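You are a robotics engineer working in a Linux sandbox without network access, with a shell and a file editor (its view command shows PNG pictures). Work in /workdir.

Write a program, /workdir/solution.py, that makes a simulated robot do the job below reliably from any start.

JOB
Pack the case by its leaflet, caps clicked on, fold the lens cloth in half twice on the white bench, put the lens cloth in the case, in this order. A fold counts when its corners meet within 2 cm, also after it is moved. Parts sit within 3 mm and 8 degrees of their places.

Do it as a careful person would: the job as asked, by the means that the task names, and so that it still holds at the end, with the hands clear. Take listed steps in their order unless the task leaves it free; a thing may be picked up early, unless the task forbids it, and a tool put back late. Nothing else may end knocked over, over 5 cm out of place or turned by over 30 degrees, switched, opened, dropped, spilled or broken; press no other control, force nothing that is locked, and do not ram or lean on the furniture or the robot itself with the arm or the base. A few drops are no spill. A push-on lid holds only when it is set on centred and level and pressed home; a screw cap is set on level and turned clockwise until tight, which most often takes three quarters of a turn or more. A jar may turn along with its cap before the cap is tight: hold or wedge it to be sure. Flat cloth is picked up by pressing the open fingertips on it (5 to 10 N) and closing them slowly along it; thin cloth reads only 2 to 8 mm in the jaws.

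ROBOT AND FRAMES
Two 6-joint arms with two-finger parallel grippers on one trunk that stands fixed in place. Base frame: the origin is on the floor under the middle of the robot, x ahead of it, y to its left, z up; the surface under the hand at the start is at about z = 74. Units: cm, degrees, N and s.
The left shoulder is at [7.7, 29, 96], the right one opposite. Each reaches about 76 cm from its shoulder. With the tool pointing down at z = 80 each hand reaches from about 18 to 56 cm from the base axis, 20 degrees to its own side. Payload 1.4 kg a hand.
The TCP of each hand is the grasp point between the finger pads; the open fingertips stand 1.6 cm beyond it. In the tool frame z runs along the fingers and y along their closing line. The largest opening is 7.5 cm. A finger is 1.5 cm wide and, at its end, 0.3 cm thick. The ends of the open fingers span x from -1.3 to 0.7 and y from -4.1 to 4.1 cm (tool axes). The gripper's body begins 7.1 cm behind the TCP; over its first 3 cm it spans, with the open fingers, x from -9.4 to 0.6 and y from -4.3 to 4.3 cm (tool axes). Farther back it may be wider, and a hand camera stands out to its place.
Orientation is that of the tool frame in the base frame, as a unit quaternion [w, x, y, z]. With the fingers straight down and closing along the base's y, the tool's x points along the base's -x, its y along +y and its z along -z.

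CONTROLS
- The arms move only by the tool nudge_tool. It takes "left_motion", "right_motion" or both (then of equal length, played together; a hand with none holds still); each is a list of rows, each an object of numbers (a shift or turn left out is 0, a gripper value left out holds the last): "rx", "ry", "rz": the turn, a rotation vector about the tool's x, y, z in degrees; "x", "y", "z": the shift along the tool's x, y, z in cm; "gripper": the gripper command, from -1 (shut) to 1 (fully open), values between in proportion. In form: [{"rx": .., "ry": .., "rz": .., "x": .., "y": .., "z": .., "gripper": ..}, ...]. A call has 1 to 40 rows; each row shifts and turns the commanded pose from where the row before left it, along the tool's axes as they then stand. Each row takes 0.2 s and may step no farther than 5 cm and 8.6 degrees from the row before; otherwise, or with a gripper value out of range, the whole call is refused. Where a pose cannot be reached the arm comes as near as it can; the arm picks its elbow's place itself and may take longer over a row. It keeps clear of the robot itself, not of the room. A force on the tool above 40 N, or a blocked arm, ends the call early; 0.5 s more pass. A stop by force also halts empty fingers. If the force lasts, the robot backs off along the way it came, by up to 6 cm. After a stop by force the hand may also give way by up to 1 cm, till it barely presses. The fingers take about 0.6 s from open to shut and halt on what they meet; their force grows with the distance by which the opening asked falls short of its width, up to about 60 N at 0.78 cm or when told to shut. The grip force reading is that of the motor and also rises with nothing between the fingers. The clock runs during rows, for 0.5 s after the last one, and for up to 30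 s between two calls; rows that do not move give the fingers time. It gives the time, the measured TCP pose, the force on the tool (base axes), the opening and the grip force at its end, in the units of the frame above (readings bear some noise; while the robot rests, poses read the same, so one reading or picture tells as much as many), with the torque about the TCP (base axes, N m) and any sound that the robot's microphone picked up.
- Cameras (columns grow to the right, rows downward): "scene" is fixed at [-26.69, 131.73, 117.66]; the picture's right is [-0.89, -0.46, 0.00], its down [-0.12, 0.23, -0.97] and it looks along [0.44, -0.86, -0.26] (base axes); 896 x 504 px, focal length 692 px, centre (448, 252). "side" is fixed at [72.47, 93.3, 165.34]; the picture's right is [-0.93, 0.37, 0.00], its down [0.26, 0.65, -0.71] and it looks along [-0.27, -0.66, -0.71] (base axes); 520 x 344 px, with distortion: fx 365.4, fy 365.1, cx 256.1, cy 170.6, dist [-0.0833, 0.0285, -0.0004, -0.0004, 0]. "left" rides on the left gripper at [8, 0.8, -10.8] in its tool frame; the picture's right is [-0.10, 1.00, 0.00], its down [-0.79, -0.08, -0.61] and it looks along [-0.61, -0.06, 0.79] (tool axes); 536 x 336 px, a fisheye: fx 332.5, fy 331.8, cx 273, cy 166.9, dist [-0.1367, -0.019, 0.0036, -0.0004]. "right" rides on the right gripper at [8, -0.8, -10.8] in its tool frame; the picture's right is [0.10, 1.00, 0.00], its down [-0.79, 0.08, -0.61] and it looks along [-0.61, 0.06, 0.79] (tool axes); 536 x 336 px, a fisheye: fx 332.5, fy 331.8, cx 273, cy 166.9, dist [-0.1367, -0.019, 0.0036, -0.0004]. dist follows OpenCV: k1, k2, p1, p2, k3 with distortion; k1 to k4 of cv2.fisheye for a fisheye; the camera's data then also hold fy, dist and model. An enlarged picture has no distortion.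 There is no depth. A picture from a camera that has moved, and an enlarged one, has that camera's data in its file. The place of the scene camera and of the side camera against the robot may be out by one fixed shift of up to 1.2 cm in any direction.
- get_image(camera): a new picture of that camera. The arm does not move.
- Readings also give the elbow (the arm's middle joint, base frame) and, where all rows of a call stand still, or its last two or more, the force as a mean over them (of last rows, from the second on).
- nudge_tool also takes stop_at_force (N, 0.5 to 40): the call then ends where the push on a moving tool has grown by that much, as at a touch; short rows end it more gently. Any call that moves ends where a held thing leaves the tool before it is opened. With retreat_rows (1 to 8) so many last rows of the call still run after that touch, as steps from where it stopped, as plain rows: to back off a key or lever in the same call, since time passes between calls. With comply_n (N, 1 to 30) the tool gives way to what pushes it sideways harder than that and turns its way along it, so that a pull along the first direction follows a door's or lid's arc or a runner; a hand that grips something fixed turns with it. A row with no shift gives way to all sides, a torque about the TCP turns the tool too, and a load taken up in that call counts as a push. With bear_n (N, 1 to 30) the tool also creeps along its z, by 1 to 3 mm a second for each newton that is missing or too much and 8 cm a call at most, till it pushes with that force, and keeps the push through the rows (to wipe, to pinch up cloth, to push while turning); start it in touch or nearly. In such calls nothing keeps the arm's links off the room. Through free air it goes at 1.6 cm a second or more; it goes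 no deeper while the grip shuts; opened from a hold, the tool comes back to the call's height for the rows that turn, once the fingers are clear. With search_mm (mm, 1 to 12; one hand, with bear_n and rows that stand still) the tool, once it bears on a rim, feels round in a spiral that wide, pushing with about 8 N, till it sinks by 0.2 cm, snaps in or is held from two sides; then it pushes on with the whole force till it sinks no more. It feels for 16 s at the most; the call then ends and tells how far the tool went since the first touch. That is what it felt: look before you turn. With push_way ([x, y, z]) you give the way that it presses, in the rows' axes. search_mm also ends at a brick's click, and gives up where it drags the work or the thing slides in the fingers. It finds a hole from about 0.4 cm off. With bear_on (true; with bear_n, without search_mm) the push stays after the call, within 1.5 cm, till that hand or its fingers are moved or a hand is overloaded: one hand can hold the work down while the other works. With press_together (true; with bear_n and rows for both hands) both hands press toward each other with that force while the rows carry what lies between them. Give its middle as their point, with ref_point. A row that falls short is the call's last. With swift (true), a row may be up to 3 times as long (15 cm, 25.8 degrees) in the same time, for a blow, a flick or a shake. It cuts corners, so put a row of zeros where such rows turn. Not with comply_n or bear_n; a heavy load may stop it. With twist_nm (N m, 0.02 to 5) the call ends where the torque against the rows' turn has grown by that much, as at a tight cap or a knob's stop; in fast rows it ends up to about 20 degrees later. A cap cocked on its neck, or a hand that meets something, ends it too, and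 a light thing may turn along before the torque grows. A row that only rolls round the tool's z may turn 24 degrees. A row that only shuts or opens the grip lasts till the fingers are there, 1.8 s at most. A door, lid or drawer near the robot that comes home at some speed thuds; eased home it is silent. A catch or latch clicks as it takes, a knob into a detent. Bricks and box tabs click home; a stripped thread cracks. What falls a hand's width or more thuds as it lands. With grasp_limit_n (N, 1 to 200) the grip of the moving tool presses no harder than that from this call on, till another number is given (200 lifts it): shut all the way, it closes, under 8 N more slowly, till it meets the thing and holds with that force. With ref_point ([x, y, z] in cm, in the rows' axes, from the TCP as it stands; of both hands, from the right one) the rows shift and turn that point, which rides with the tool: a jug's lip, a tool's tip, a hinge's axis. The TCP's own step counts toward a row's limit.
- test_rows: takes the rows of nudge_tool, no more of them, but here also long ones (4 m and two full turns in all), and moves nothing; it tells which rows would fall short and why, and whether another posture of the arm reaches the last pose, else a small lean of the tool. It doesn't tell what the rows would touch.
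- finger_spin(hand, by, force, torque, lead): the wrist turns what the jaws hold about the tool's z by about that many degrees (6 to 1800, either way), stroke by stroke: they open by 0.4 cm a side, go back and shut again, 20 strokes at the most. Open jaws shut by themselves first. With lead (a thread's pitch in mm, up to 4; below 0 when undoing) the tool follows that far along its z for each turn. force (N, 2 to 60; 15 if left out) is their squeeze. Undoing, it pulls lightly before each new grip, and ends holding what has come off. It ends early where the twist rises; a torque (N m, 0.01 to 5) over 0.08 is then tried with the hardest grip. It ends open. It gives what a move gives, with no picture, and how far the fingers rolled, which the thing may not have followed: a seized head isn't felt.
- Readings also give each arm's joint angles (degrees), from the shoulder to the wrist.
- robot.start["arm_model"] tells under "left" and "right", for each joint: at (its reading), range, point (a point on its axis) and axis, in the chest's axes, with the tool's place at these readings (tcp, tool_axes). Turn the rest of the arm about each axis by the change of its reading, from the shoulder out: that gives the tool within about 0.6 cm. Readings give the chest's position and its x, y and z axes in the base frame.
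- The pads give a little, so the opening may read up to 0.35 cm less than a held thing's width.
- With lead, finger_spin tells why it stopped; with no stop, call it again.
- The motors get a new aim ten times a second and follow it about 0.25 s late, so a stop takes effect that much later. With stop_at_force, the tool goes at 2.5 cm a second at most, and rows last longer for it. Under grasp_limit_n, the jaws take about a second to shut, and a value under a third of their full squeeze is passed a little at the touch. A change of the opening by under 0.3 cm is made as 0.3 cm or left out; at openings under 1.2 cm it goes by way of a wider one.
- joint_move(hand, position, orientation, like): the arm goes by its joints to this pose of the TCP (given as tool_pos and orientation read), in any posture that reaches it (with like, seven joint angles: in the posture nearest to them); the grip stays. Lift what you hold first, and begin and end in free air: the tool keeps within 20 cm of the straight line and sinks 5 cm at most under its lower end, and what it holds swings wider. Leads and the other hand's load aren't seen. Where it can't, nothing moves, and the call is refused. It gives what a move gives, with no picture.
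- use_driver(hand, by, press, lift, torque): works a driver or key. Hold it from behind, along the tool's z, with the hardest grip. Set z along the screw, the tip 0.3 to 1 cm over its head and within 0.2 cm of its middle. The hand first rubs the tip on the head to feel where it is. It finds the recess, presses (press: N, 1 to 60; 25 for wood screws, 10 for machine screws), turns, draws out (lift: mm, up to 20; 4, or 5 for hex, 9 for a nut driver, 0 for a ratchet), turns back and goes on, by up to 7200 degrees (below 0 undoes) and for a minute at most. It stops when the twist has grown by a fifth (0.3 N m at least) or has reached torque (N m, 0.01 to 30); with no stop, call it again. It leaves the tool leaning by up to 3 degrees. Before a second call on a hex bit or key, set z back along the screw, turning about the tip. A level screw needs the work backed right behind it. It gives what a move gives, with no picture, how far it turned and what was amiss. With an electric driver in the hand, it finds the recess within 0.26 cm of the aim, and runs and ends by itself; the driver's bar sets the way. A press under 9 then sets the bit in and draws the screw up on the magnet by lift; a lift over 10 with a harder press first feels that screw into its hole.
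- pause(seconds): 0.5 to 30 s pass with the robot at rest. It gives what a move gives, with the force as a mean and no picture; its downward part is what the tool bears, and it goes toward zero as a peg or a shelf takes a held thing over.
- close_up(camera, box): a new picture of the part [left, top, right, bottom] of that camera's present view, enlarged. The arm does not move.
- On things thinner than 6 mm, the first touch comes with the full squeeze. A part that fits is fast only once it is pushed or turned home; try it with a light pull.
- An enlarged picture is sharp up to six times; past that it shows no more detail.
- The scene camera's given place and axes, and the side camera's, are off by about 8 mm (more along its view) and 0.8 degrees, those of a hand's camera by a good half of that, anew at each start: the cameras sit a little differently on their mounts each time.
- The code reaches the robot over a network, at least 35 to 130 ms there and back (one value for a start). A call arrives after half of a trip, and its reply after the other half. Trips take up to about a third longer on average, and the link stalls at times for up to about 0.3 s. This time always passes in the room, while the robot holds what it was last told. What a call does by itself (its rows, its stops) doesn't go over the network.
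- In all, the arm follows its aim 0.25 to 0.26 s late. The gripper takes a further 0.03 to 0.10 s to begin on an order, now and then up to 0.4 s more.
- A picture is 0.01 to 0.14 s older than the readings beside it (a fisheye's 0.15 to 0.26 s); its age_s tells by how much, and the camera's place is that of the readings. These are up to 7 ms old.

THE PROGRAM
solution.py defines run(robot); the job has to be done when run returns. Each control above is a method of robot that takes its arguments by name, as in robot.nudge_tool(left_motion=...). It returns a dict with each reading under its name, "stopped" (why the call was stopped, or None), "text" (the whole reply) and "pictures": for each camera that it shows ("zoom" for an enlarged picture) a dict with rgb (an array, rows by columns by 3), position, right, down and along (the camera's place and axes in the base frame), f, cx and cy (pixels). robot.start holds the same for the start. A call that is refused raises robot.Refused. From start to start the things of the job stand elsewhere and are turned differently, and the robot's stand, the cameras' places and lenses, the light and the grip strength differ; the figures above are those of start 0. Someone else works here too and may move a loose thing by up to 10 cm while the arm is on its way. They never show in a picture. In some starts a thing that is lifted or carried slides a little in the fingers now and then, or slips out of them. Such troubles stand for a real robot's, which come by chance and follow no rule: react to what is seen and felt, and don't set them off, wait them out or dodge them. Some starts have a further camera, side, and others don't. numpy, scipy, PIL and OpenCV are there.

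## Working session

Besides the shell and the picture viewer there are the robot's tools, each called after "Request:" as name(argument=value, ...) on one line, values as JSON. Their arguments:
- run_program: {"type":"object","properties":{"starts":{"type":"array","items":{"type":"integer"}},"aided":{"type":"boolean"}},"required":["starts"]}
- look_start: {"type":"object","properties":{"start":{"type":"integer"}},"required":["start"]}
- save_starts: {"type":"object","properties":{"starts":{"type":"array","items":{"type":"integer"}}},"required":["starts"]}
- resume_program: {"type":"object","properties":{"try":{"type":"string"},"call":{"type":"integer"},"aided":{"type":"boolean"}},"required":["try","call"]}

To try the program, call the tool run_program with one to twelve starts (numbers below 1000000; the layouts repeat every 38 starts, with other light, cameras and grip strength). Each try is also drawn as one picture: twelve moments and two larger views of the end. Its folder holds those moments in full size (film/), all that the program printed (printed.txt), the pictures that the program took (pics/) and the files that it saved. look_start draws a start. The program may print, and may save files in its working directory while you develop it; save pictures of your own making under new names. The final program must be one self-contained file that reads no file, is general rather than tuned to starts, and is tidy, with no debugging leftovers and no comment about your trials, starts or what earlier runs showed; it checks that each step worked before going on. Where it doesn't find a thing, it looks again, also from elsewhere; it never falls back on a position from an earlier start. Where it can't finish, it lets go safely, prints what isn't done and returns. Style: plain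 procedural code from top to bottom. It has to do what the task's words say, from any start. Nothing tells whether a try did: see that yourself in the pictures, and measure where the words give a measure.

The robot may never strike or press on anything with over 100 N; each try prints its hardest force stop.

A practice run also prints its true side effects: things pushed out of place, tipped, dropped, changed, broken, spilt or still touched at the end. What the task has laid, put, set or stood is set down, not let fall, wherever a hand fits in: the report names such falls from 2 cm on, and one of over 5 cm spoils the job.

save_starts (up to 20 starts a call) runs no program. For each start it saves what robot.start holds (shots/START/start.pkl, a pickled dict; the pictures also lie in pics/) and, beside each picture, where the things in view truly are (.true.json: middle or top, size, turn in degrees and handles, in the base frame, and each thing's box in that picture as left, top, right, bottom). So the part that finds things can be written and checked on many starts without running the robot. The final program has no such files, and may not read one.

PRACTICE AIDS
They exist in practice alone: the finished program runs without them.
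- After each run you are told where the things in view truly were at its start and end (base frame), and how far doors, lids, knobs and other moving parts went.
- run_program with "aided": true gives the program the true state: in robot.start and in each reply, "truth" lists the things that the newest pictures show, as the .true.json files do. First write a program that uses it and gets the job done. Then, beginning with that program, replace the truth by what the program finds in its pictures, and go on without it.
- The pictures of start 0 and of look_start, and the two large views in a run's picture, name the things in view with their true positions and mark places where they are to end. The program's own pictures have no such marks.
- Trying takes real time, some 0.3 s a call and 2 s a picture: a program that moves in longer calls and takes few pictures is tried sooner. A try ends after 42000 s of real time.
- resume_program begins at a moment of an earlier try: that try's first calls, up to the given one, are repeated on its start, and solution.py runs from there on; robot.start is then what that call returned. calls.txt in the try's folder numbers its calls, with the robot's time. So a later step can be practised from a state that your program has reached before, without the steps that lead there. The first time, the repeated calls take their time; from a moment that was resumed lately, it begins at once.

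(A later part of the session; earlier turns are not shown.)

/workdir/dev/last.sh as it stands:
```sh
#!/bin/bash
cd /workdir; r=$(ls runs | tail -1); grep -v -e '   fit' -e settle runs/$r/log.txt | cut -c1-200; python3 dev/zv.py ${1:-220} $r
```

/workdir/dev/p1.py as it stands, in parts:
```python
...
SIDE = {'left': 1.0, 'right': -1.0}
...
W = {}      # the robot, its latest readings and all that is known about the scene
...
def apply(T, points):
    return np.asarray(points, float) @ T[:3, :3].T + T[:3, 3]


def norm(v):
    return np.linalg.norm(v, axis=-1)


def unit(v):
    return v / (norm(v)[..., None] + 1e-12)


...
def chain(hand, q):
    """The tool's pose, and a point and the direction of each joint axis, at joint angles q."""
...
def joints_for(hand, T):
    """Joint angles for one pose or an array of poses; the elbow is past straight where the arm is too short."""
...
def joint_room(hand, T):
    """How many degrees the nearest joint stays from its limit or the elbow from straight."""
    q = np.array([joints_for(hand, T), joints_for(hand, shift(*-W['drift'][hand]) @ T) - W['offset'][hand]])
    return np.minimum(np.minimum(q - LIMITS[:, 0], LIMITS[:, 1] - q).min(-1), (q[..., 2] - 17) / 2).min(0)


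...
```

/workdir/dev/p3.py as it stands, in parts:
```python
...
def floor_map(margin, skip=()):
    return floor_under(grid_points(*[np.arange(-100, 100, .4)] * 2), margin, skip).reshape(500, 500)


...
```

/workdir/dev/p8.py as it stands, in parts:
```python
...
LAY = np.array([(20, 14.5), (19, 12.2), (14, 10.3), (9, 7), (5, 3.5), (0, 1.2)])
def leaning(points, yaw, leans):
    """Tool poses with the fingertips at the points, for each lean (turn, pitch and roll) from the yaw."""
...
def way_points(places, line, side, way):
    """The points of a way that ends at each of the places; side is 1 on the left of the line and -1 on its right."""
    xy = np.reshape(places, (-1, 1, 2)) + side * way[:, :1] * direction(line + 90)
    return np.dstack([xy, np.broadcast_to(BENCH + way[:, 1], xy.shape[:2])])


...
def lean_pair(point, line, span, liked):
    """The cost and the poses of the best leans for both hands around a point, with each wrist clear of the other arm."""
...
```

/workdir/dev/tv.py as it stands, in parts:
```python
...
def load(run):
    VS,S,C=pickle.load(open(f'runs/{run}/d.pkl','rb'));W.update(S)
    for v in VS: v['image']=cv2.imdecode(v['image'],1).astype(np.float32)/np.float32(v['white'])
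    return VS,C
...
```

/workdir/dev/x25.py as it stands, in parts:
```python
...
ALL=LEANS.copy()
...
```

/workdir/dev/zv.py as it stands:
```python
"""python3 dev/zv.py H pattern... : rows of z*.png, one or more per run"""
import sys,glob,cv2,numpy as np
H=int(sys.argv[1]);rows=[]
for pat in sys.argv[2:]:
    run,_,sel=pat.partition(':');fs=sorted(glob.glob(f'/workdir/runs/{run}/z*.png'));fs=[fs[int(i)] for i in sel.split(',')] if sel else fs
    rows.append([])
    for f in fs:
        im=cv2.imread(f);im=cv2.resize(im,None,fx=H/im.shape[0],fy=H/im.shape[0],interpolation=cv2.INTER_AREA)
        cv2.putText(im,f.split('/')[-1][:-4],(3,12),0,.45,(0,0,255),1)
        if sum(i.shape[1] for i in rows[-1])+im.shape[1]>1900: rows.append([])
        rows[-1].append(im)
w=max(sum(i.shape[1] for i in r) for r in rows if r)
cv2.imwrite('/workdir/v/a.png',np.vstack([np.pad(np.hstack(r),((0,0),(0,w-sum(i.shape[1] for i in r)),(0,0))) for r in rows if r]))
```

Request:
resume_program(try="048_start23", call=79, aided=true)

```text
start 23: the program ran to its end; ended at 166 s after 48 calls; force stops 0; side effects: ck cloth is still touched; picture: runs/053_start23/film.png
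truly, at the start (base frame, cm): polish tin middle [35.1, -39.2, 75.6], turned 99.0 degrees; eye loupe middle [44.4, -17.0, 75.8], turned 0.0 degrees; lens brush middle [43.0, -9.6, 77.8], turned -24.0 degrees; dust blower middle [37.4, -20.7, 78.6], turned -95.0 degrees; swab tube middle [32.8, -27.6, 77.5], turned -59.0 degrees; lens cleaner middle [43.8, -31.3, 78.1], turned 73.0 degrees; cleaner cap middle [41.1, 3.3, 75.3], turned -56.0 degrees; swab cap middle [33.9, 7.1, 74.7], turned -25.0 degrees; polish cap middle [33.4, -12.1, 74.6], turned 20.0 degrees; lens cloth middle [51.1, 27.5, 74.0], its own corners [[40.8, 45.5, 74.1], [33.4, 18.4, 74.1], [60.6, 10.4, 74.1], [68.1, 37.5, 74.1]], 100% lying open; white bench top [64.0, 3.5, 74.0], turned -90.0 degrees; case top [58.0, -20.9, 74.5], turned -90.0 degrees; blue case middle [58.0, -14.5, 75.2], turned -90.0 degrees
truly, at the end (base frame, cm): polish tin middle [35.1, -39.2, 75.6], turned 99.0 degrees; eye loupe middle [44.4, -17.0, 75.8], turned 0.0 degrees; lens brush middle [43.0, -9.6, 77.8], turned -24.0 degrees; dust blower middle [37.4, -20.7, 78.6], turned -95.0 degrees; swab tube middle [32.8, -27.6, 77.5], turned -59.0 degrees; lens cleaner middle [43.8, -31.3, 78.1], turned 73.0 degrees; cleaner cap middle [41.1, 3.3, 75.3], turned -56.0 degrees; swab cap middle [33.9, 7.1, 74.7], turned -25.0 degrees; polish cap middle [33.4, -12.1, 74.6], turned 20.0 degrees; lens cloth middle [45.9, 21.5, 74.2], its own corners [[60.9, 27.7, 74.1], [32.7, 28.3, 74.1], [31.6, 27.9, 74.1], [59.7, 28.2, 74.1]], 53% lying open; white bench top [64.0, 3.5, 74.0], turned -90.0 degrees; case top [58.0, -20.9, 74.5], turned -90.0 degrees; blue case middle [58.0, -14.5, 75.2], turned -90.0 degrees; leaflet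 middle [82.9, -15.8, 87.3], turned -84.0 degrees
```

```bash
cd /workdir; dev/last.sh 230
```

```text
24.920260855871422 dict_keys([])
  roll None end 1.2 k 0 gap 0.9 1.7 shear 0.2 0.1 len [ 0.1  2.1  0.4 -0.8] out [ 3.2 -0.3 -0.4  3. ] tipz 14.2 14.5 span 24.6 [  0.  25. -45.] [ 1. 26. 60.]
  roll None end 1.2 k 1 gap 1.8 1.5 shear 0.5 0.2 len [ 1.1  2.1  0.6 -0.7] out [ 3.1 -0.6 -0.8  2.6] tipz 11.8 12.1 span 24.5 [  1.  33. -31.] [ 0. 25. 60.]
  roll None end 1.2 k 2 gap 1.8 1.5 shear 0.3 0.3 len [4.8 6.6 5.1 3. ] out [ 3.4 -0.2 -0.5  3.1] tipz 10.2 10.2 span 24.4 [  1.  24. -30.] [12. 35. 45.]
  roll None end 1.2 k 3 gap 1.7 1.0 shear 0.3 0.4 len [9.  9.9 8.9 7.3] out [ 3.2 -0.4 -0.8  2.9] tipz 6.9 6.9 span 24.5 [  0.  15. -15.] [ 0. 26. 45.]
  roll None end 1.2 k 4 gap 1.7 0.9 shear 0.3 0.3 len [10.6 12.  11.1  8.9] out [ 3.3 -0.1 -0.4  3. ] tipz 3.5 3.4 span 24.6 [  0.  14. -30.] [ 0. 25. 30.]
  roll None end 1.2 k 5 gap 1.9 0.4 shear 0.3 0.1 len [12.4 13.  12.6 10.5] out [ 3.3 -0.5 -0.6  3. ] tipz 1.1 1.2 span 24.5 [  0.  14. -15.] [ 0. 25. 30.]
  roll 45 end 0.6 k 0 gap 1.0 0.9 shear 0.2 0.1 len [ 0.4  1.4  0.5 -0.6] out [ 3.3 -0.2 -0.3  3.1] tipz 14.2 14.1 span 24.6 [  1.  24. -45.] [-0. 25. 59.]
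  roll 45 end 0.6 k 1 gap 0.1 1.1 shear 0.5 0.3 len [0.3 1.9 0.8 0.2] out [ 3.1 -0.7 -1.   2.6] tipz 12.0 12.3 span 24.4 [  1.  34. -31.] [ 0. 26. 60.]
  roll 45 end 0.6 k 2 gap 1.5 1.2 shear 0.4 0.3 len [4.8 6.7 5.5 3.3] out [ 3.5 -0.3 -0.6  3.1] tipz 10.1 10.0 span 24.3 [  0.  24. -30.] [12. 35. 45.]
  roll 45 end 0.6 k 3 gap 1.1 0.5 shear 0.7 0.6 len [9.3 9.7 9.2 8.2] out [ 3.3 -0.5 -1.1  2.6] tipz 6.7 7.0 span 24.4 [-0. 24. 45.] [ 0. 26. 45.]
  roll 45 end 0.6 k 4 gap 0.2 0.3 shear 0.7 0.7 len [11.7 12.1 11.8 11.5] out [ 2.7 -0.6 -1.3  2. ] tipz 3.4 3.5 span 24.9 [-12.  15.  45.] [24. 45. 45.]
  roll 45 end 0.6 k 5 gap -0.5 0.4 shear 1.2 1.1 len [12.2 13.1 12.7 12.7] out [ 3.4 -0.3 -1.4  2.2] tipz 0.2 0.6 span 24.5 [-24.  15.  45.] [12. 36. 45.]
```

View /workdir/v/a.png

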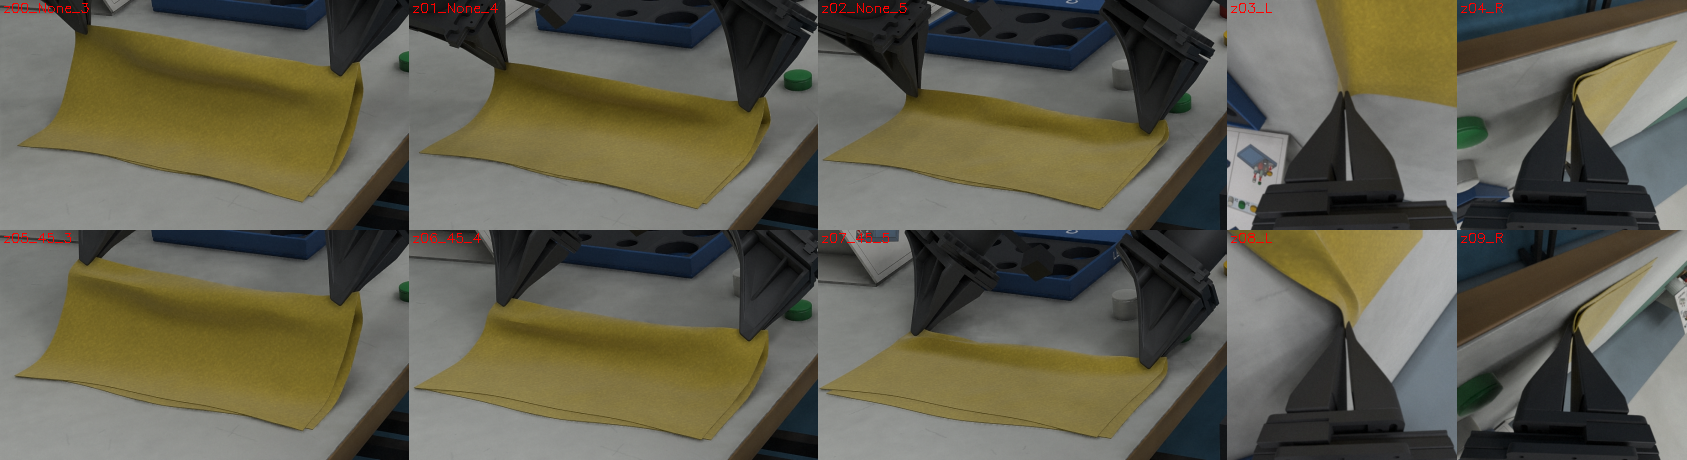

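```bash
cd /workdir/dev; cat > t64.py <<'EOF'
from tv import *
def note(t): pass
VS,C=load('048_start23');W['floor']=floor_map(1.5);ALL=LEANS.copy()
def skel(hand,T):
    q=joints_for(hand,T);_,p,a=chain(hand,q)
    up=unit(np.cross(p[3]-p[2],a[2]));k=unit(p[3]-p[2])
    # knee: 6 cm offset at the elbow
    ang=np.arctan2(6,24.5);d=k*np.cos(ang)-up*np.sin(ang);knee=p[3]-24.5*d
    return dict(upper=np.linspace(p[1],p[2],10),knee=np.linspace(p[2],knee,3),fore=np.linspace(knee,p[3],10),wr=np.linspace(p[3],p[4],4),motor=np.linspace(p[5],apply(T,[-4.4,0,-8]),4),cam=apply(T,[[8,0,-11.5]]))
def report(P):
    A,B=skel('left',P['left']),skel('right',P['right'])
    r=sorted((norm(A[a][:,None]-B[b]).min().round(1),a,b) for a in A for b in B)[:3];print('  ',[(float(d),a,b) for d,a,b in r])
pts=way_points(np.array([45.25,15.18]),0,1,LAY)[0];leans=dict(right=np.array([0,35,0.]),left=np.array([0,15,0.]))
for roll in (0,30,None):
  for k in (3,4,5):
    LEANS=ALL if roll is None else ALL[ALL[:,2]==roll]
    import tv;tv.LEANS=LEANS
    c,P=lean_pair(pts[k],0,24.6,leans);print(roll,k,round(c,1),end='');report(P)
for rl in (0,15,30,45):
  for rr in (30,45):
    P={h:leaning(np.r_[pts[5,:2]+[SIDE[h]*12.3,0],75.2],0,[0,p,r])[0] for h,p,r in (('left',20,rl),('right',30,rr))};print(rl,rr,[joint_room(h,P[h]).round() for h in P],end='');report(P)
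EOF
python3 t64.py
```

```text
0 3 405.6   [(11.9, 'upper', 'wr'), (13.1, 'upper', 'motor'), (13.9, 'upper', 'fore')]
0 4 73.5   [(19.7, 'cam', 'motor'), (20.1, 'upper', 'wr'), (20.5, 'fore', 'motor')]
0 5 10.2   [(19.7, 'cam', 'motor'), (20.5, 'fore', 'motor'), (20.5, 'wr', 'motor')]
30 3 404.4   [(12.1, 'cam', 'motor'), (14.0, 'upper', 'fore'), (14.0, 'upper', 'wr')]
30 4 253.8   [(14.4, 'cam', 'motor'), (20.0, 'wr', 'motor'), (20.4, 'fore', 'motor')]
30 5 42.1   [(15.9, 'cam', 'motor'), (21.4, 'wr', 'motor'), (22.0, 'fore', 'motor')]
None 3 1.5   [(17.4, 'cam', 'motor'), (18.5, 'upper', 'cam'), (22.5, 'upper', 'motor')]
None 4 1.2   [(17.4, 'cam', 'motor'), (21.1, 'upper', 'cam'), (22.6, 'upper', 'wr')]
None 5 0.8   [(15.9, 'cam', 'motor'), (21.9, 'cam', 'wr'), (24.4, 'upper', 'wr')]
0 30 [np.float64(20.0), np.float64(44.0)]   [(14.7, 'cam', 'motor'), (21.1, 'cam', 'wr'), (23.2, 'upper', 'wr')]
0 45 [np.float64(20.0), np.float64(50.0)]   [(15.8, 'cam', 'motor'), (22.4, 'cam', 'wr'), (26.5, 'upper', 'cam')]
15 30 [np.float64(12.0), np.float64(44.0)]   [(13.9, 'cam', 'motor'), (19.5, 'knee', 'wr'), (19.5, 'upper', 'wr')]
15 45 [np.float64(12.0), np.float64(50.0)]   [(14.7, 'cam', 'motor'), (21.1, 'cam', 'wr'), (24.1, 'knee', 'motor')]
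30 30 [np.float64(-10.0), np.float64(44.0)]   [(13.6, 'knee', 'motor'), (13.6, 'upper', 'motor'), (13.7, 'cam', 'motor')]
30 45 [np.float64(-10.0), np.float64(50.0)]   [(13.9, 'cam', 'motor'), (17.5, 'knee', 'motor'), (17.5, 'upper', 'motor')]
45 30 [np.float64(-46.0), np.float64(44.0)]   [(11.4, 'knee', 'motor'), (11.4, 'upper', 'motor'), (11.5, 'knee', 'wr')]
45 45 [np.float64(-46.0), np.float64(50.0)]   [(13.7, 'cam', 'motor'), (15.3, 'knee', 'motor'), (15.3, 'upper', 'motor')]
```

```bash
cd /workdir/dev; ls; wc -l p*.py; cat mk.sh; cat p1.py
```

```text
c0.py
cal.pkl
cx.py
dbg.py
e1.py
e2.py
e3.py
e4.py
e5.py
ed.py
g1.py
g2.py
k1.py
last.sh
lay.py
lib0.py
log.txt
mk.sh
mock.py
mont.py
off.py
p1.py
p2.py
p3.py
p4.py
p5.py
p6.py
p7.py
p7_v4.py
p8.py
p8_old.py
p8_sfold.py
p8_v2.py
p8_v3.py
p8_v4.py
r1.py
r2.py
rx.py
sight.pkl
sight2.pkl
summ.py
sv.py
t1.py
t10.py
t11.py
t12.py
t13.py
t14.py
t15.py
t16.py
t17.py
t18.py
t19.py
t2.py
t20.py
t21.py
t22.py
t23.py
t24.py
t25.py
t26.py
t27.py
t28.py
t29.py
t3.py
t30.py
t31.py
t32.py
t33.py
t34.py
t35.py
t36.py
t4.py
t40.py
t41.py
t42.py
t5.py
t50.py
t51.py
t52.py
t53.py
t6.py
t60.py
t61.py
t62.py
t63.py
t64.py
t7.py
t8.py
t9.py
tv.py
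vis0.py
x1.py
x10.py
x11.py
x12.py
x13.py
x14.py
x15.py
x16.py
x17.py
x18.py
x19.py
x2.py
x20.py
x21.py
x22.py
x23.py
x24.py
x25.py
x3.py
x4.py
x5.py
x6.py
x7.py
x8.py
x9.py
y0.py
y1.py
y2.py
zv.py
   189 p1.py
   244 p2.py
   256 p3.py
   260 p4.py
    70 p5.py
   185 p6.py
   114 p7.py
   114 p7_v4.py
   352 p8.py
   180 p8_old.py
   366 p8_sfold.py
   313 p8_v2.py
   318 p8_v3.py
   352 p8_v4.py
  3313 total
#!/bin/bash
cd /workdir/dev; cat "$@" > /workdir/solution.py; python3 -m py_compile /workdir/solution.py
"""Packs the lens care kit by its leaflet, folds the lens cloth twice and lays it in the case.

Lengths are in cm and angles in degrees. Poses are 4 x 4 matrices in the base frame.
"""
import cv2
import numpy as np
from scipy.spatial import ConvexHull
from scipy.spatial.transform import Rotation

BENCH = 74.0
SIDE = {'left': 1.0, 'right': -1.0}
LIMITS = np.array([[-148, 173], [-88, 118], [2, 175], [-88, 88], [2, 178], [-118, 118]], float)
UPPER_ARM, FOREARM, ELBOW_BEND = 26.4, np.hypot(24.5, 6.0), np.arctan2(24.5, 6.0)
FULL_OPEN = 7.5

# Colours are relative to the white of the bench.
COLOUR = {
    'blue': (.23, .39, .63), 'foam': (.3, .3, .33), 'black': (.27, .27, .28), 'glass': (.53, .53, .56),
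    'silver': (1.08, 1.08, 1.09), 'pink': (1.11, .96, .95), 'tan': (.7, .53, .36), 'bristle': (.33, .3, .28),
    'red': (.8, .25, .23), 'mint': (.7, .88, .75), 'white': (1.15, 1.15, 1.14), 'teal': (.34, .72, .82),
    'green': (.32, .66, .41), 'yellow': (1.02, .84, .2), 'cloth': (1.05, .92, .48)}

# Outline of each round part from its foot up: (height, radius, colour of the band that ends here).
PROFILE = {
    'loupe': [(0, 2.1, ''), (1.42, 2.1, 'black'), (1.42, 1.78, 'black'), (3.59, 1.78, 'black'), (3.59, 1.28, 'black'),
              (3.2, 1.28, 'black'), (3.2, 0, 'glass')],
    'tin': [(0, 2.21, ''), (.09, 2.3, 'silver'), (2.37, 2.3, 'silver'), (2.37, 2.04, 'silver'), (3.03, 2.04, 'silver'),
            (3.2, 1.81, 'silver'), (3.2, 0, 'pink')],
    'blower': [(0, 1.8, ''), (.1, 1.89, 'red'), (1.6, 1.89, 'red'), (2.6, 2.24, 'red'), (4.3, 2.24, 'red'),
               (6.2, .8, 'red'), (6.2, .57, 'red'), (9.2, .24, 'black'), (9.2, 0, 'black')],
    'brush': [(0, 1, ''), (.08, 1.07, 'tan'), (4.22, 1.07, 'tan'), (4.22, .94, 'tan'), (5.26, .94, 'silver'),
              (6.88, 1.16, 'bristle'), (7.58, .63, 'bristle'), (7.58, 0, 'bristle')],
    'cleaner': [(0, 1.64, ''), (.06, 1.7, 'teal'), (1.82, 1.7, 'teal'), (4.82, 1.7, 'white'), (5.84, 1.7, 'teal'),
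                (6.04, 1.49, 'teal'), (6.04, 1.09, 'teal'), (7.04, 1.09, 'white'), (7.04, .6, 'white'),
                (8.15, .6, 'white'), (8.15, 0, 'white')],
    'swab tube': [(0, 1.28, ''), (5.92, 1.28, 'mint'), (5.92, 1.05, 'mint'), (6.67, 1.05, 'mint'), (6.86, .78, 'mint'),
                  (6.86, 0, 'white')],
    'tin cap': [(0, 2.31, ''), (.09, 2.4, 'yellow'), (1.05, 2.4, 'yellow'), (1.14, 2.31, 'yellow'), (1.14, 0, 'yellow')],
    'swab cap': [(0, 1.33, ''), (.06, 1.39, 'green'), (1.24, 1.39, 'green'), (1.34, 1.29, 'green'), (1.34, 0, 'green')],
    'cleaner cap': [(0, 1.35, ''), (.1, 1.45, 'white'), (2.46, 1.45, 'white'), (2.54, 1.37, 'white'), (2.54, 0, 'white')]}
SHAPE = {name: np.array([p[:2] for p in outline], float) for name, outline in PROFILE.items()}

# The case, in its own frame: the origin is under its middle and the pockets lie toward +y.
CASE_HALF, CASE_RIM, DIVIDER, FOAM_TOP, CASE_FLOOR = np.array([9.7, 16.1]), 2.22, 2.42, 1.76, .42
FOAM_MIDDLE, FOAM_HALF = np.array([0, 9.49]), np.array([9.34, 6.24])
BAY_MIDDLE, BAY_HALF = np.array([0, -6.4]), np.array([9.3, 9.3])
POCKET = {'loupe': (-6.2, 6.4, 2.15), 'tin': (-6.2, 12.6, 2.35), 'blower': (0, 6.4, 1.95),
          'brush': (0, 12.6, 1.15), 'cleaner': (6.2, 6.4, 1.76), 'swab tube': (6.2, 12.6, 1.35)}

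W = {}      # the robot, its latest readings and all that is known about the scene


class Trouble(Exception):
    """A step could not be done."""


# ---------------------------------------------------------------- geometry and arm model

def rot(v):
    return cv2.Rodrigues(np.radians(np.asarray(v, float)))[0]


def pose(R, p):
    T = np.eye(4)
    T[:3, :3], T[:3, 3] = R, p
    return T


def shift(x=0.0, y=0.0, z=0.0):
    return pose(np.eye(3), [x, y, z])


def twist(v):
    """The pose of a six-vector: shift, then rotation vector."""
    return pose(rot(v[3:]), v[:3])


def inv(T):
    return pose(T[:3, :3].T, -T[:3, :3].T @ T[:3, 3])


def between(A, B):
    """The six-vector that leads from pose A to pose B, in A's axes."""
    D = inv(A) @ B
    return np.r_[D[:3, 3], Rotation.from_matrix(D[:3, :3]).as_rotvec(degrees=True)]


def apply(T, points):
    return np.asarray(points, float) @ T[:3, :3].T + T[:3, 3]


def norm(v):
    return np.linalg.norm(v, axis=-1)


def unit(v):
    return v / (norm(v)[..., None] + 1e-12)


def tool(p, yaw=0.0, pitch=0.0):
    """Fingers down at p, leaning forward by pitch and turned about the vertical by yaw."""
    return pose(rot([0, 0, yaw]) @ rot([0, 180 - pitch, 0]), p)


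def chain(hand, q):
    """The tool's pose, and a point and the direction of each joint axis, at joint angles q."""
    s = SIDE[hand]
    points = np.array([[6, 30 * s, 92], [8, 30 * s, 96], [8, 30 * s, 122.4], [32.5, 30 * s, 128.4],
                       [39.9, 30 * s, 128.4], [43.4, 30 * s, 128.4]])
    axes = np.array([[0, 0, -s], [0, 1, 0], [0, 1, 0], [0, 1, 0], [0, 0, s], [-s, 0, 0]])
    T, moved_points, moved_axes = np.eye(4), [], []
    for p, a, angle in zip(points, axes, q - np.array([0, 0, 90, 0, 90, 0])):
        moved_points.append(apply(T, p))
        moved_axes.append(T[:3, :3] @ a)
        R = rot(a * angle)
        T = T @ pose(R, p - R @ p)
    return T @ tool([56.53, 30 * s, 124.0], 0, 90), np.array(moved_points), np.array(moved_axes)


def forward(hand, q):
    return chain(hand, q)[0]


def joints_for(hand, T):
    """Joint angles for one pose or an array of poses; the elbow is past straight where the arm is too short."""
    s = SIDE[hand]
    x, z, p = T[..., :3, 0], T[..., :3, 2], T[..., :3, 3]
    wrist = p - 16.63 * z - 4.4 * x - [6, 30 * s, 96]
    azimuth = np.arctan2(wrist[..., 1], wrist[..., 0])
    c, n = np.cos(azimuth), np.sin(azimuth)
    z_out, z_side = z[..., 0] * c + z[..., 1] * n, z[..., 1] * c - z[..., 0] * n
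    x_out, x_side = x[..., 0] * c + x[..., 1] * n, x[..., 1] * c - x[..., 0] * n
    dip = np.arctan2(-z[..., 2], z_out)
    dip = np.where(dip < -np.pi / 2, dip + 2 * np.pi, dip)
    swing = np.arcsin(np.clip(z_side, -1, 1))
    r = np.hypot(wrist[..., 0], wrist[..., 1]) - 2 - 7.4 * np.cos(dip)
    h = wrist[..., 2] + 7.4 * np.sin(dip)
    k = (r * r + h * h - UPPER_ARM ** 2 - FOREARM ** 2) / (2 * UPPER_ARM * FOREARM)
    bend = np.arccos(np.clip(k, -1, 1))
    shoulder = np.arctan2(r, h) - np.arctan2(FOREARM * np.sin(bend), UPPER_ARM + FOREARM * np.cos(bend))
    elbow = bend - ELBOW_BEND
    roll = np.arctan2(np.cos(swing) * x_side - np.sin(swing) * (x_out * np.cos(dip) - x[..., 2] * np.sin(dip)),
                      -x_out * np.sin(dip) - x[..., 2] * np.cos(dip))
    return np.degrees(np.stack([-s * azimuth, shoulder, elbow + np.pi / 2 - 3 * np.maximum(k - 1, 0),
                                dip - shoulder - elbow, np.pi / 2 + s * swing, -s * roll], -1))


def joint_room(hand, T):
    """How many degrees the nearest joint stays from its limit or the elbow from straight."""
    q = np.array([joints_for(hand, T), joints_for(hand, shift(*-W['drift'][hand]) @ T) - W['offset'][hand]])
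    return np.minimum(np.minimum(q - LIMITS[:, 0], LIMITS[:, 1] - q).min(-1), (q[..., 2] - 17) / 2).min(0)


def jacobian(hand, q, T):
    """Shift and turn of the frame T, in its own axes, for one degree of each joint."""
    _, points, axes = chain(hand, q)
    return np.vstack([(np.radians(np.cross(axes, T[:3, 3] - points)) @ T[:3, :3]).T, (axes @ T[:3, :3]).T])


def read_pose(hand):
    w, x, y, z = W['reply'][hand + '_orientation']
    return pose(Rotation.from_quat([x, y, z, w]).as_matrix(), W['reply'][hand + '_tool_pos'])


def read_joints(hand):
    return joints_for(hand, read_pose(hand))


def steering(hand, q):
    """Degrees of each joint for one cm of the tool along each base axis."""
    return np.linalg.inv(jacobian(hand, q, shift(*forward(hand, q)[:3, 3])))[:, :3]


def joint_error(hand, steer):
    """By how much the joints differ from their readings: fixed offsets, and a bounded drift of the tool."""
    drift = steer @ W['drift'][hand]
    return W['offset'][hand] + drift / max(1, abs(drift).max() / 10)


def tool_now(hand):
    """Where the tool really is, by the calibration."""
    q = read_joints(hand)
    return forward(hand, q + joint_error(hand, steering(hand, q)))


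def opening(hand):
    return W['reply'][hand + '_width']
```

```bash
cd /workdir/dev; cat p3.py
```

```text
# ---------------------------------------------------------------- moving the arms

SLACK = np.array([.15, .9, .3, .45, .45, .4])       # degrees by which each joint trails its command
STIFFNESS = np.array([1.4, 1.4, 1.4, .175, .175, .175])     # N m per degree


def call(tool_name, **arguments):
    W['reply'] = getattr(W['robot'], tool_name)(**arguments)
    W['heard'] += ' '.join(line for line in W['reply']['text'].split('\n') if line.startswith('heard'))
    return W['reply']


def path_to(A, B, step=3.0, turn=6.0, least=1):
    """Poses along the straight way from A to B, without A."""
    v = between(A, B)
    n = max(least, int(np.ceil(max(norm(v[:3]) / step, norm(v[3:]) / turn))))
    return [A @ twist(v * k / n) for k in range(1, n + 1)]


def paths_to(starts, ends, step=3.0, turn=6.0):
    """Straight ways for each hand in ends, all with the same number of poses."""
    n = max(len(path_to(starts[hand], T, step, turn)) for hand, T in ends.items())
    return {hand: path_to(starts[hand], T, step, turn, n) for hand, T in ends.items()}


def send(angles, widths=None, **how):
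    """Commands each hand through its list of joint angles; tells whether all rows ran."""
    poses, grips = {hand: [W['command'][hand]] for hand in angles}, []
    for i, row in enumerate(zip(*angles.values())):
        ways = paths_to({hand: way[-1] for hand, way in poses.items()},
                        {hand: forward(hand, q) for hand, q in zip(angles, row)}, 4.9, 8.4)
        for hand, way in ways.items():
            poses[hand] += way
        grips += [{} if widths is None else {'gripper': float(min(2 * widths[i] / FULL_OPEN - 1, 1))}] * len(way)
    for i in range(0, len(grips), 40):
        rows = {hand + '_motion': [dict(zip(('x', 'y', 'z', 'rx', 'ry', 'rz'), map(float, between(A, B))), **grip)
                                   for A, B, grip in zip(way[i:], way[i + 1:], grips[i:i + 40])]
                for hand, way in poses.items()}
        reply = call('nudge_tool', **rows, **how, grasp_limit_n=max(W['squeeze'][hand] for hand in angles))
        for hand, way in poses.items():
            W['command'][hand] = way[:i + 41][-1]
            if reply['stopped'] or how or 'out of reach' in reply['text']:
                anchor(hand, read_pose(hand))
        if reply['stopped']:
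            return False
    return True


def learn_sag(hand, before):
    """Updates the middle of each joint's dead band from a move in free air that began at these angles."""
    q, sag = read_joints(hand), W['sag'][hand]
    lag = joints_for(hand, W['command'][hand]) - q
    found = np.where(abs(q - before) > .12, lag - SLACK * np.sign(q - before), np.clip(sag, lag - SLACK, lag + SLACK))
    W['sag'][hand] = np.clip(sag + .3 * (found - sag), -1.5, 1.5)


def motor_angles(hand, T):
    """What the joints read when the tool really is at the pose, or as near to it as they go."""
    low, high = LIMITS[:, 0] + [1, 1, 16, 1, 1, 1], LIMITS[:, 1] - 1
    q = real = np.clip(joints_for(hand, T), low, high)
    for _ in range(4):
        q = np.clip(real - joint_error(hand, steering(hand, q)), low, high)
    return q


def anchor(hand, command):
    """Commands a pose by the joints, after which the commanded pose is known exactly."""
    call('joint_move', hand=hand, position=command[:3, 3].tolist(),
         orientation=np.roll(Rotation.from_matrix(command[:3, :3]).as_quat(), 1).tolist())
    W['command'][hand] = command


def follow(ways, width=None, **how):
    """Runs each hand along its list of poses, each joint's command leading by its dead band."""
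    angles = {}
    for hand, poses in ways.items():
        q = np.array([read_joints(hand)] + [motor_angles(hand, T) for T in poses])
        angles[hand] = q[1:] + W['sag'][hand] + SLACK * np.tanh(np.diff(q, axis=0) / .05)
    return send(angles, None if width is None else [width] * len(poses), **how)


def glide(hand, T, step=3.0, width=None):
    return follow({hand: path_to(tool_now(hand), T, step, 2.5 * step)}, width)


def set_fingers(hand, widths):
    """Runs the fingers through the widths while the arm's command stays."""
    return send({hand: [joints_for(hand, W['command'][hand])] * len(widths)}, widths)


def miss_of(hand, goal, grip):
    """Shift and turn (base axes) still needed to bring the frame grip, which rides on the tool, to the goal."""
    now = tool_now(hand) @ grip
    v = between(now, goal)
    return np.r_[now[:3, :3] @ v[:3], now[:3, :3] @ v[3:]]


def settle(hand, goal, grip=np.eye(4), within=(.1, .1, .2, 1.5, 1.5, 3), tries=8):
    """Brings the frame grip to the goal although the joints stick and slip, by moving few of them at a time."""
    extra = np.zeros(6)
    for _ in range(tries):
        miss = miss_of(hand, goal, grip) / within
        if max(norm(miss[:2]), *abs(miss[2:])) < 1:
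            return True
        q = read_joints(hand)
        now = tool_now(hand)
        J = jacobian(hand, joints_for(hand, now), shift(*(now @ grip)[:3, 3])) / np.array(within)[:, None]
        options = []
        for subset in range(1, 64):
            moving = np.array([subset >> i & 1 for i in range(6)], bool)
            K = J * moving
            step = np.linalg.solve(K.T @ K + .05 * np.eye(6), K.T @ miss)
            step = np.sign(step) * np.maximum(abs(step), np.minimum(SLACK, .3))
            options.append((((miss - K @ step) ** 2).sum() + ((K * np.minimum(SLACK, .3) / 2) ** 2).sum(), step))
        step = min(options, key=lambda option: option[0])[1]
        if not send({hand: [q + step + W['sag'][hand] + np.sign(step) * (SLACK + extra)]}):
            return False
        learn_sag(hand, q)
        stuck = (step != 0) & ((read_joints(hand) - q) * np.sign(step) < .12)
        extra = np.where(stuck, np.minimum(extra + .1, .6), 0)
    return False


# ---------------------------------------------------------------- keeping clear

def hand_points(width):
    """Points on the outside of the fingers, the palm, the wrist and the camera, in the tool frame."""
    points = []
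    for z in (1.6, 1, .3, -.5, -1.5, -2.8, -4.2, -5.6, -7.1):
        front, thick = -.9 + .98 * (z - 1.6), .35 + .22 * (1.6 - z)
        points += [(x, s * (width / 2 + y), z) for x in np.linspace(front, .7, 2 + int((.7 - front) / 1.3))
                   for y in (0, thick) for s in (1, -1)]
    points += [(x, y, z) for x in np.linspace(-9.4, .7, 6) for y in np.linspace(-4.5, 4.5, 7) for z in (-7.1, -10.1)]
    points += [(-4.4 + r * np.cos(t), r * np.sin(t), z) for r, z in ((3.2, -13), (4.5, -16), (4.5, -20), (4.5, -24))
               for t in np.arange(12) * np.pi / 6]
    points += [(x, y, z) for x in (2.5, 4.5, 6.5, 8.3, 10.2) for y in (-2.3, -.8, .8, 2.3) for z in (-10.2, -13)]
    return np.array(points)


def part_points(name):
    return np.vstack([ring_points(0, 0, z, r, 1)[:, :3] for z, r in SHAPE[name] if r > 0])


def obstacles(points, skip=()):
    """For each of the blocks and discs that the scene is made of: how far beside it the points lie, and its top."""
    def beside(xy, middle, half):
        return np.maximum(abs(xy[..., 0] - middle[0]) - half[0], abs(xy[..., 1] - middle[1]) - half[1])

    yield beside(points, (0, 0), (17, 45)), 85.5                        # the robot's own beam and shoulders
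    yield np.hypot(points[..., 0] - 6.5, abs(points[..., 1]) - 30) - 5.5, 140.0
    for name, T in W['scene'].items():
        if name == 'case':
            local = apply(inv(T), points)
            edge = beside(local, (0, 0), CASE_HALF)
            yield edge, BENCH + FOAM_TOP
            yield abs(edge + .18) - .18, BENCH + CASE_RIM
            yield beside(local, (0, 3.08), (CASE_HALF[0], .18)), BENCH + DIVIDER
            for front, top in ((13, 4), (14.5, 8), (16, 13), (18, 28)):     # the leaflet leans back behind the case
                yield beside(local, (front + 20, 3), (20, 28)), BENCH + top
        elif name not in skip:
            outline = np.vstack([SHAPE[name], (SHAPE[name][1:] + SHAPE[name][:-1]) / 2])
            if T[2, 2] > .95:
                distance = norm(points[..., :2] - T[:2, 3])
                for z, r in outline:
                    if ((outline >= (z, r)).all(1)).sum() == 1:
                        yield distance - r, T[2, 3] + z
            else:
                for z, r in outline:
                    middle = apply(T, [0, 0, z])
                    yield norm(points[..., :2] - middle[:2]) - r, middle[2] + r * norm(T[:2, 2])


def floor_under(points, margin, skip=()):
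    """The height of the highest thing within the margin of each point, seen from above."""
    height = np.full(points.shape[:-1], BENCH)
    for distance, top in obstacles(points, skip):
        height[(distance < margin) & (height < top)] = top
    return height


def floor_map(margin, skip=()):
    return floor_under(grid_points(*[np.arange(-100, 100, .4)] * 2), margin, skip).reshape(500, 500)


def on_map(heights, points):
    return heights[tuple(np.clip(points[..., i] * 2.5 + 250.5, 0, 499).astype(int) for i in (0, 1))]


def crowding(clouds, skip=()):
    """For each cloud of points a cost that grows as it nears things; about 1 where it all but touches one."""
    cost = np.exp((BENCH - clouds[..., 2].min(-1)) / .3)
    for distance, top in obstacles(clouds, skip):
        cost += np.exp(np.minimum(-np.maximum(distance, clouds[..., 2] - top).min(-1) / .3, 9))
    return cost


def placed_points(poses, points):
    return np.einsum('nij,kj->nki', poses[:, :3, :3], points) + poses[:, None, :3, 3]


def heading(T):
    """Yaw and pitch of a tool pose."""
    yaw = np.degrees(np.arctan2(-T[0, 1], T[1, 1]))
    along = rot([0, 0, -yaw]) @ T[:3, 2]
    return np.array([yaw, np.degrees(np.arctan2(along[0], -along[2]))])


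def route(hand, A, B, width, load=()):
    """Poses from A to B along the lowest and shortest curve that clears everything, or None.

    load is a held thing's name and points on it, in the tool frame.
    """
    points = np.vstack([hand_points(width), *load[1:]])
    qa, qb = joints_for(hand, A), joints_for(hand, B)
    t = np.linspace(0, 1, 20 + int(max(norm(B[:2, 3] - A[:2, 3]), norm(qb - qa) / 4)))[:, None]
    poses = np.array([forward(hand, q) for q in qa + t * (qb - qa)])
    cloud = placed_points(poses, points) - poses[:, None, :3, 3]
    pulls = np.array([(0, 0)] + [(r * np.cos(a), r * np.sin(a)) for r in (10, 24) for a in np.arange(8) * np.pi / 4])
    ways = (A[:2, 3] + t * t * (3 - 2 * t) * (B[:2, 3] - A[:2, 3]) + 3 * t * (1 - t) ** 2 * pulls[:, None, None]
            + 3 * t * t * (1 - t) * pulls[:, None]).reshape(-1, len(t), 2)
    run = np.cumsum(norm(np.diff(ways, axis=1, prepend=ways[:, :1])), 1)
    swept = ways[:, :, None] + cloud[..., :2]
    poses, options = np.tile(poses, (len(ways), 1, 1, 1)), []
    for margin, penalty in ((1.5, 0), (.9, 4), (.4, 10)):
        need = (on_map(floor_map(margin, load[:1]), swept) + margin - cloud[..., 2]).max(-1)
        need = np.maximum(need, min(A[2, 3], B[2, 3]))
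        need[:, [0, -1]] = np.maximum(need[:, [0, -1]], [A[2, 3], B[2, 3]])
        heights = (need[:, None] - np.maximum(abs(run[..., None] - run[:, None]) - 1.2, 0)).max(-1)
        poses[..., :3, 3] = np.dstack([ways, heights])
        room = joint_room(hand, poses).min(1)
        cost = (penalty + .12 * run[:, -1] + heights.max(1) / 2 + heights.mean(1) / 2 + np.maximum(4 - room, 0) / 2
                + np.where(room > -2, 0, np.inf))
        options.append((cost.min(), poses[cost.argmin()].copy()))
        if cost.min() < heights.min() + 12:
            break
    cost, poses = min(options, key=lambda option: option[0])
    if np.isinf(cost):
        return None
    poses = np.array([A] + path_to(A, poses[0], .5) + list(poses) + path_to(poses[-1], B, .5))
    rows = np.cumsum(np.maximum(norm(np.diff(poses[:, :3, 3], axis=0)) / (2 if load else 3),
                                abs(np.diff(joints_for(hand, poses), axis=0)).max(1) / 7))
    return list(poses[1:][np.diff(np.floor(rows), prepend=0) > 0]) + [B]


def travel(hand, T, width=None, load=()):
    poses = route(hand, tool_now(hand), T, max(opening(hand), width or 0), load)
    if poses is None:
        raise Trouble('there is no free way for the %s hand' % hand)
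    if not follow({hand: poses}, width):
        raise Trouble('the %s hand met something on its way' % hand)


def park(hand):
    travel(hand, tool([24, 46 * SIDE[hand], 100], 35 * SIDE[hand], 0))
```

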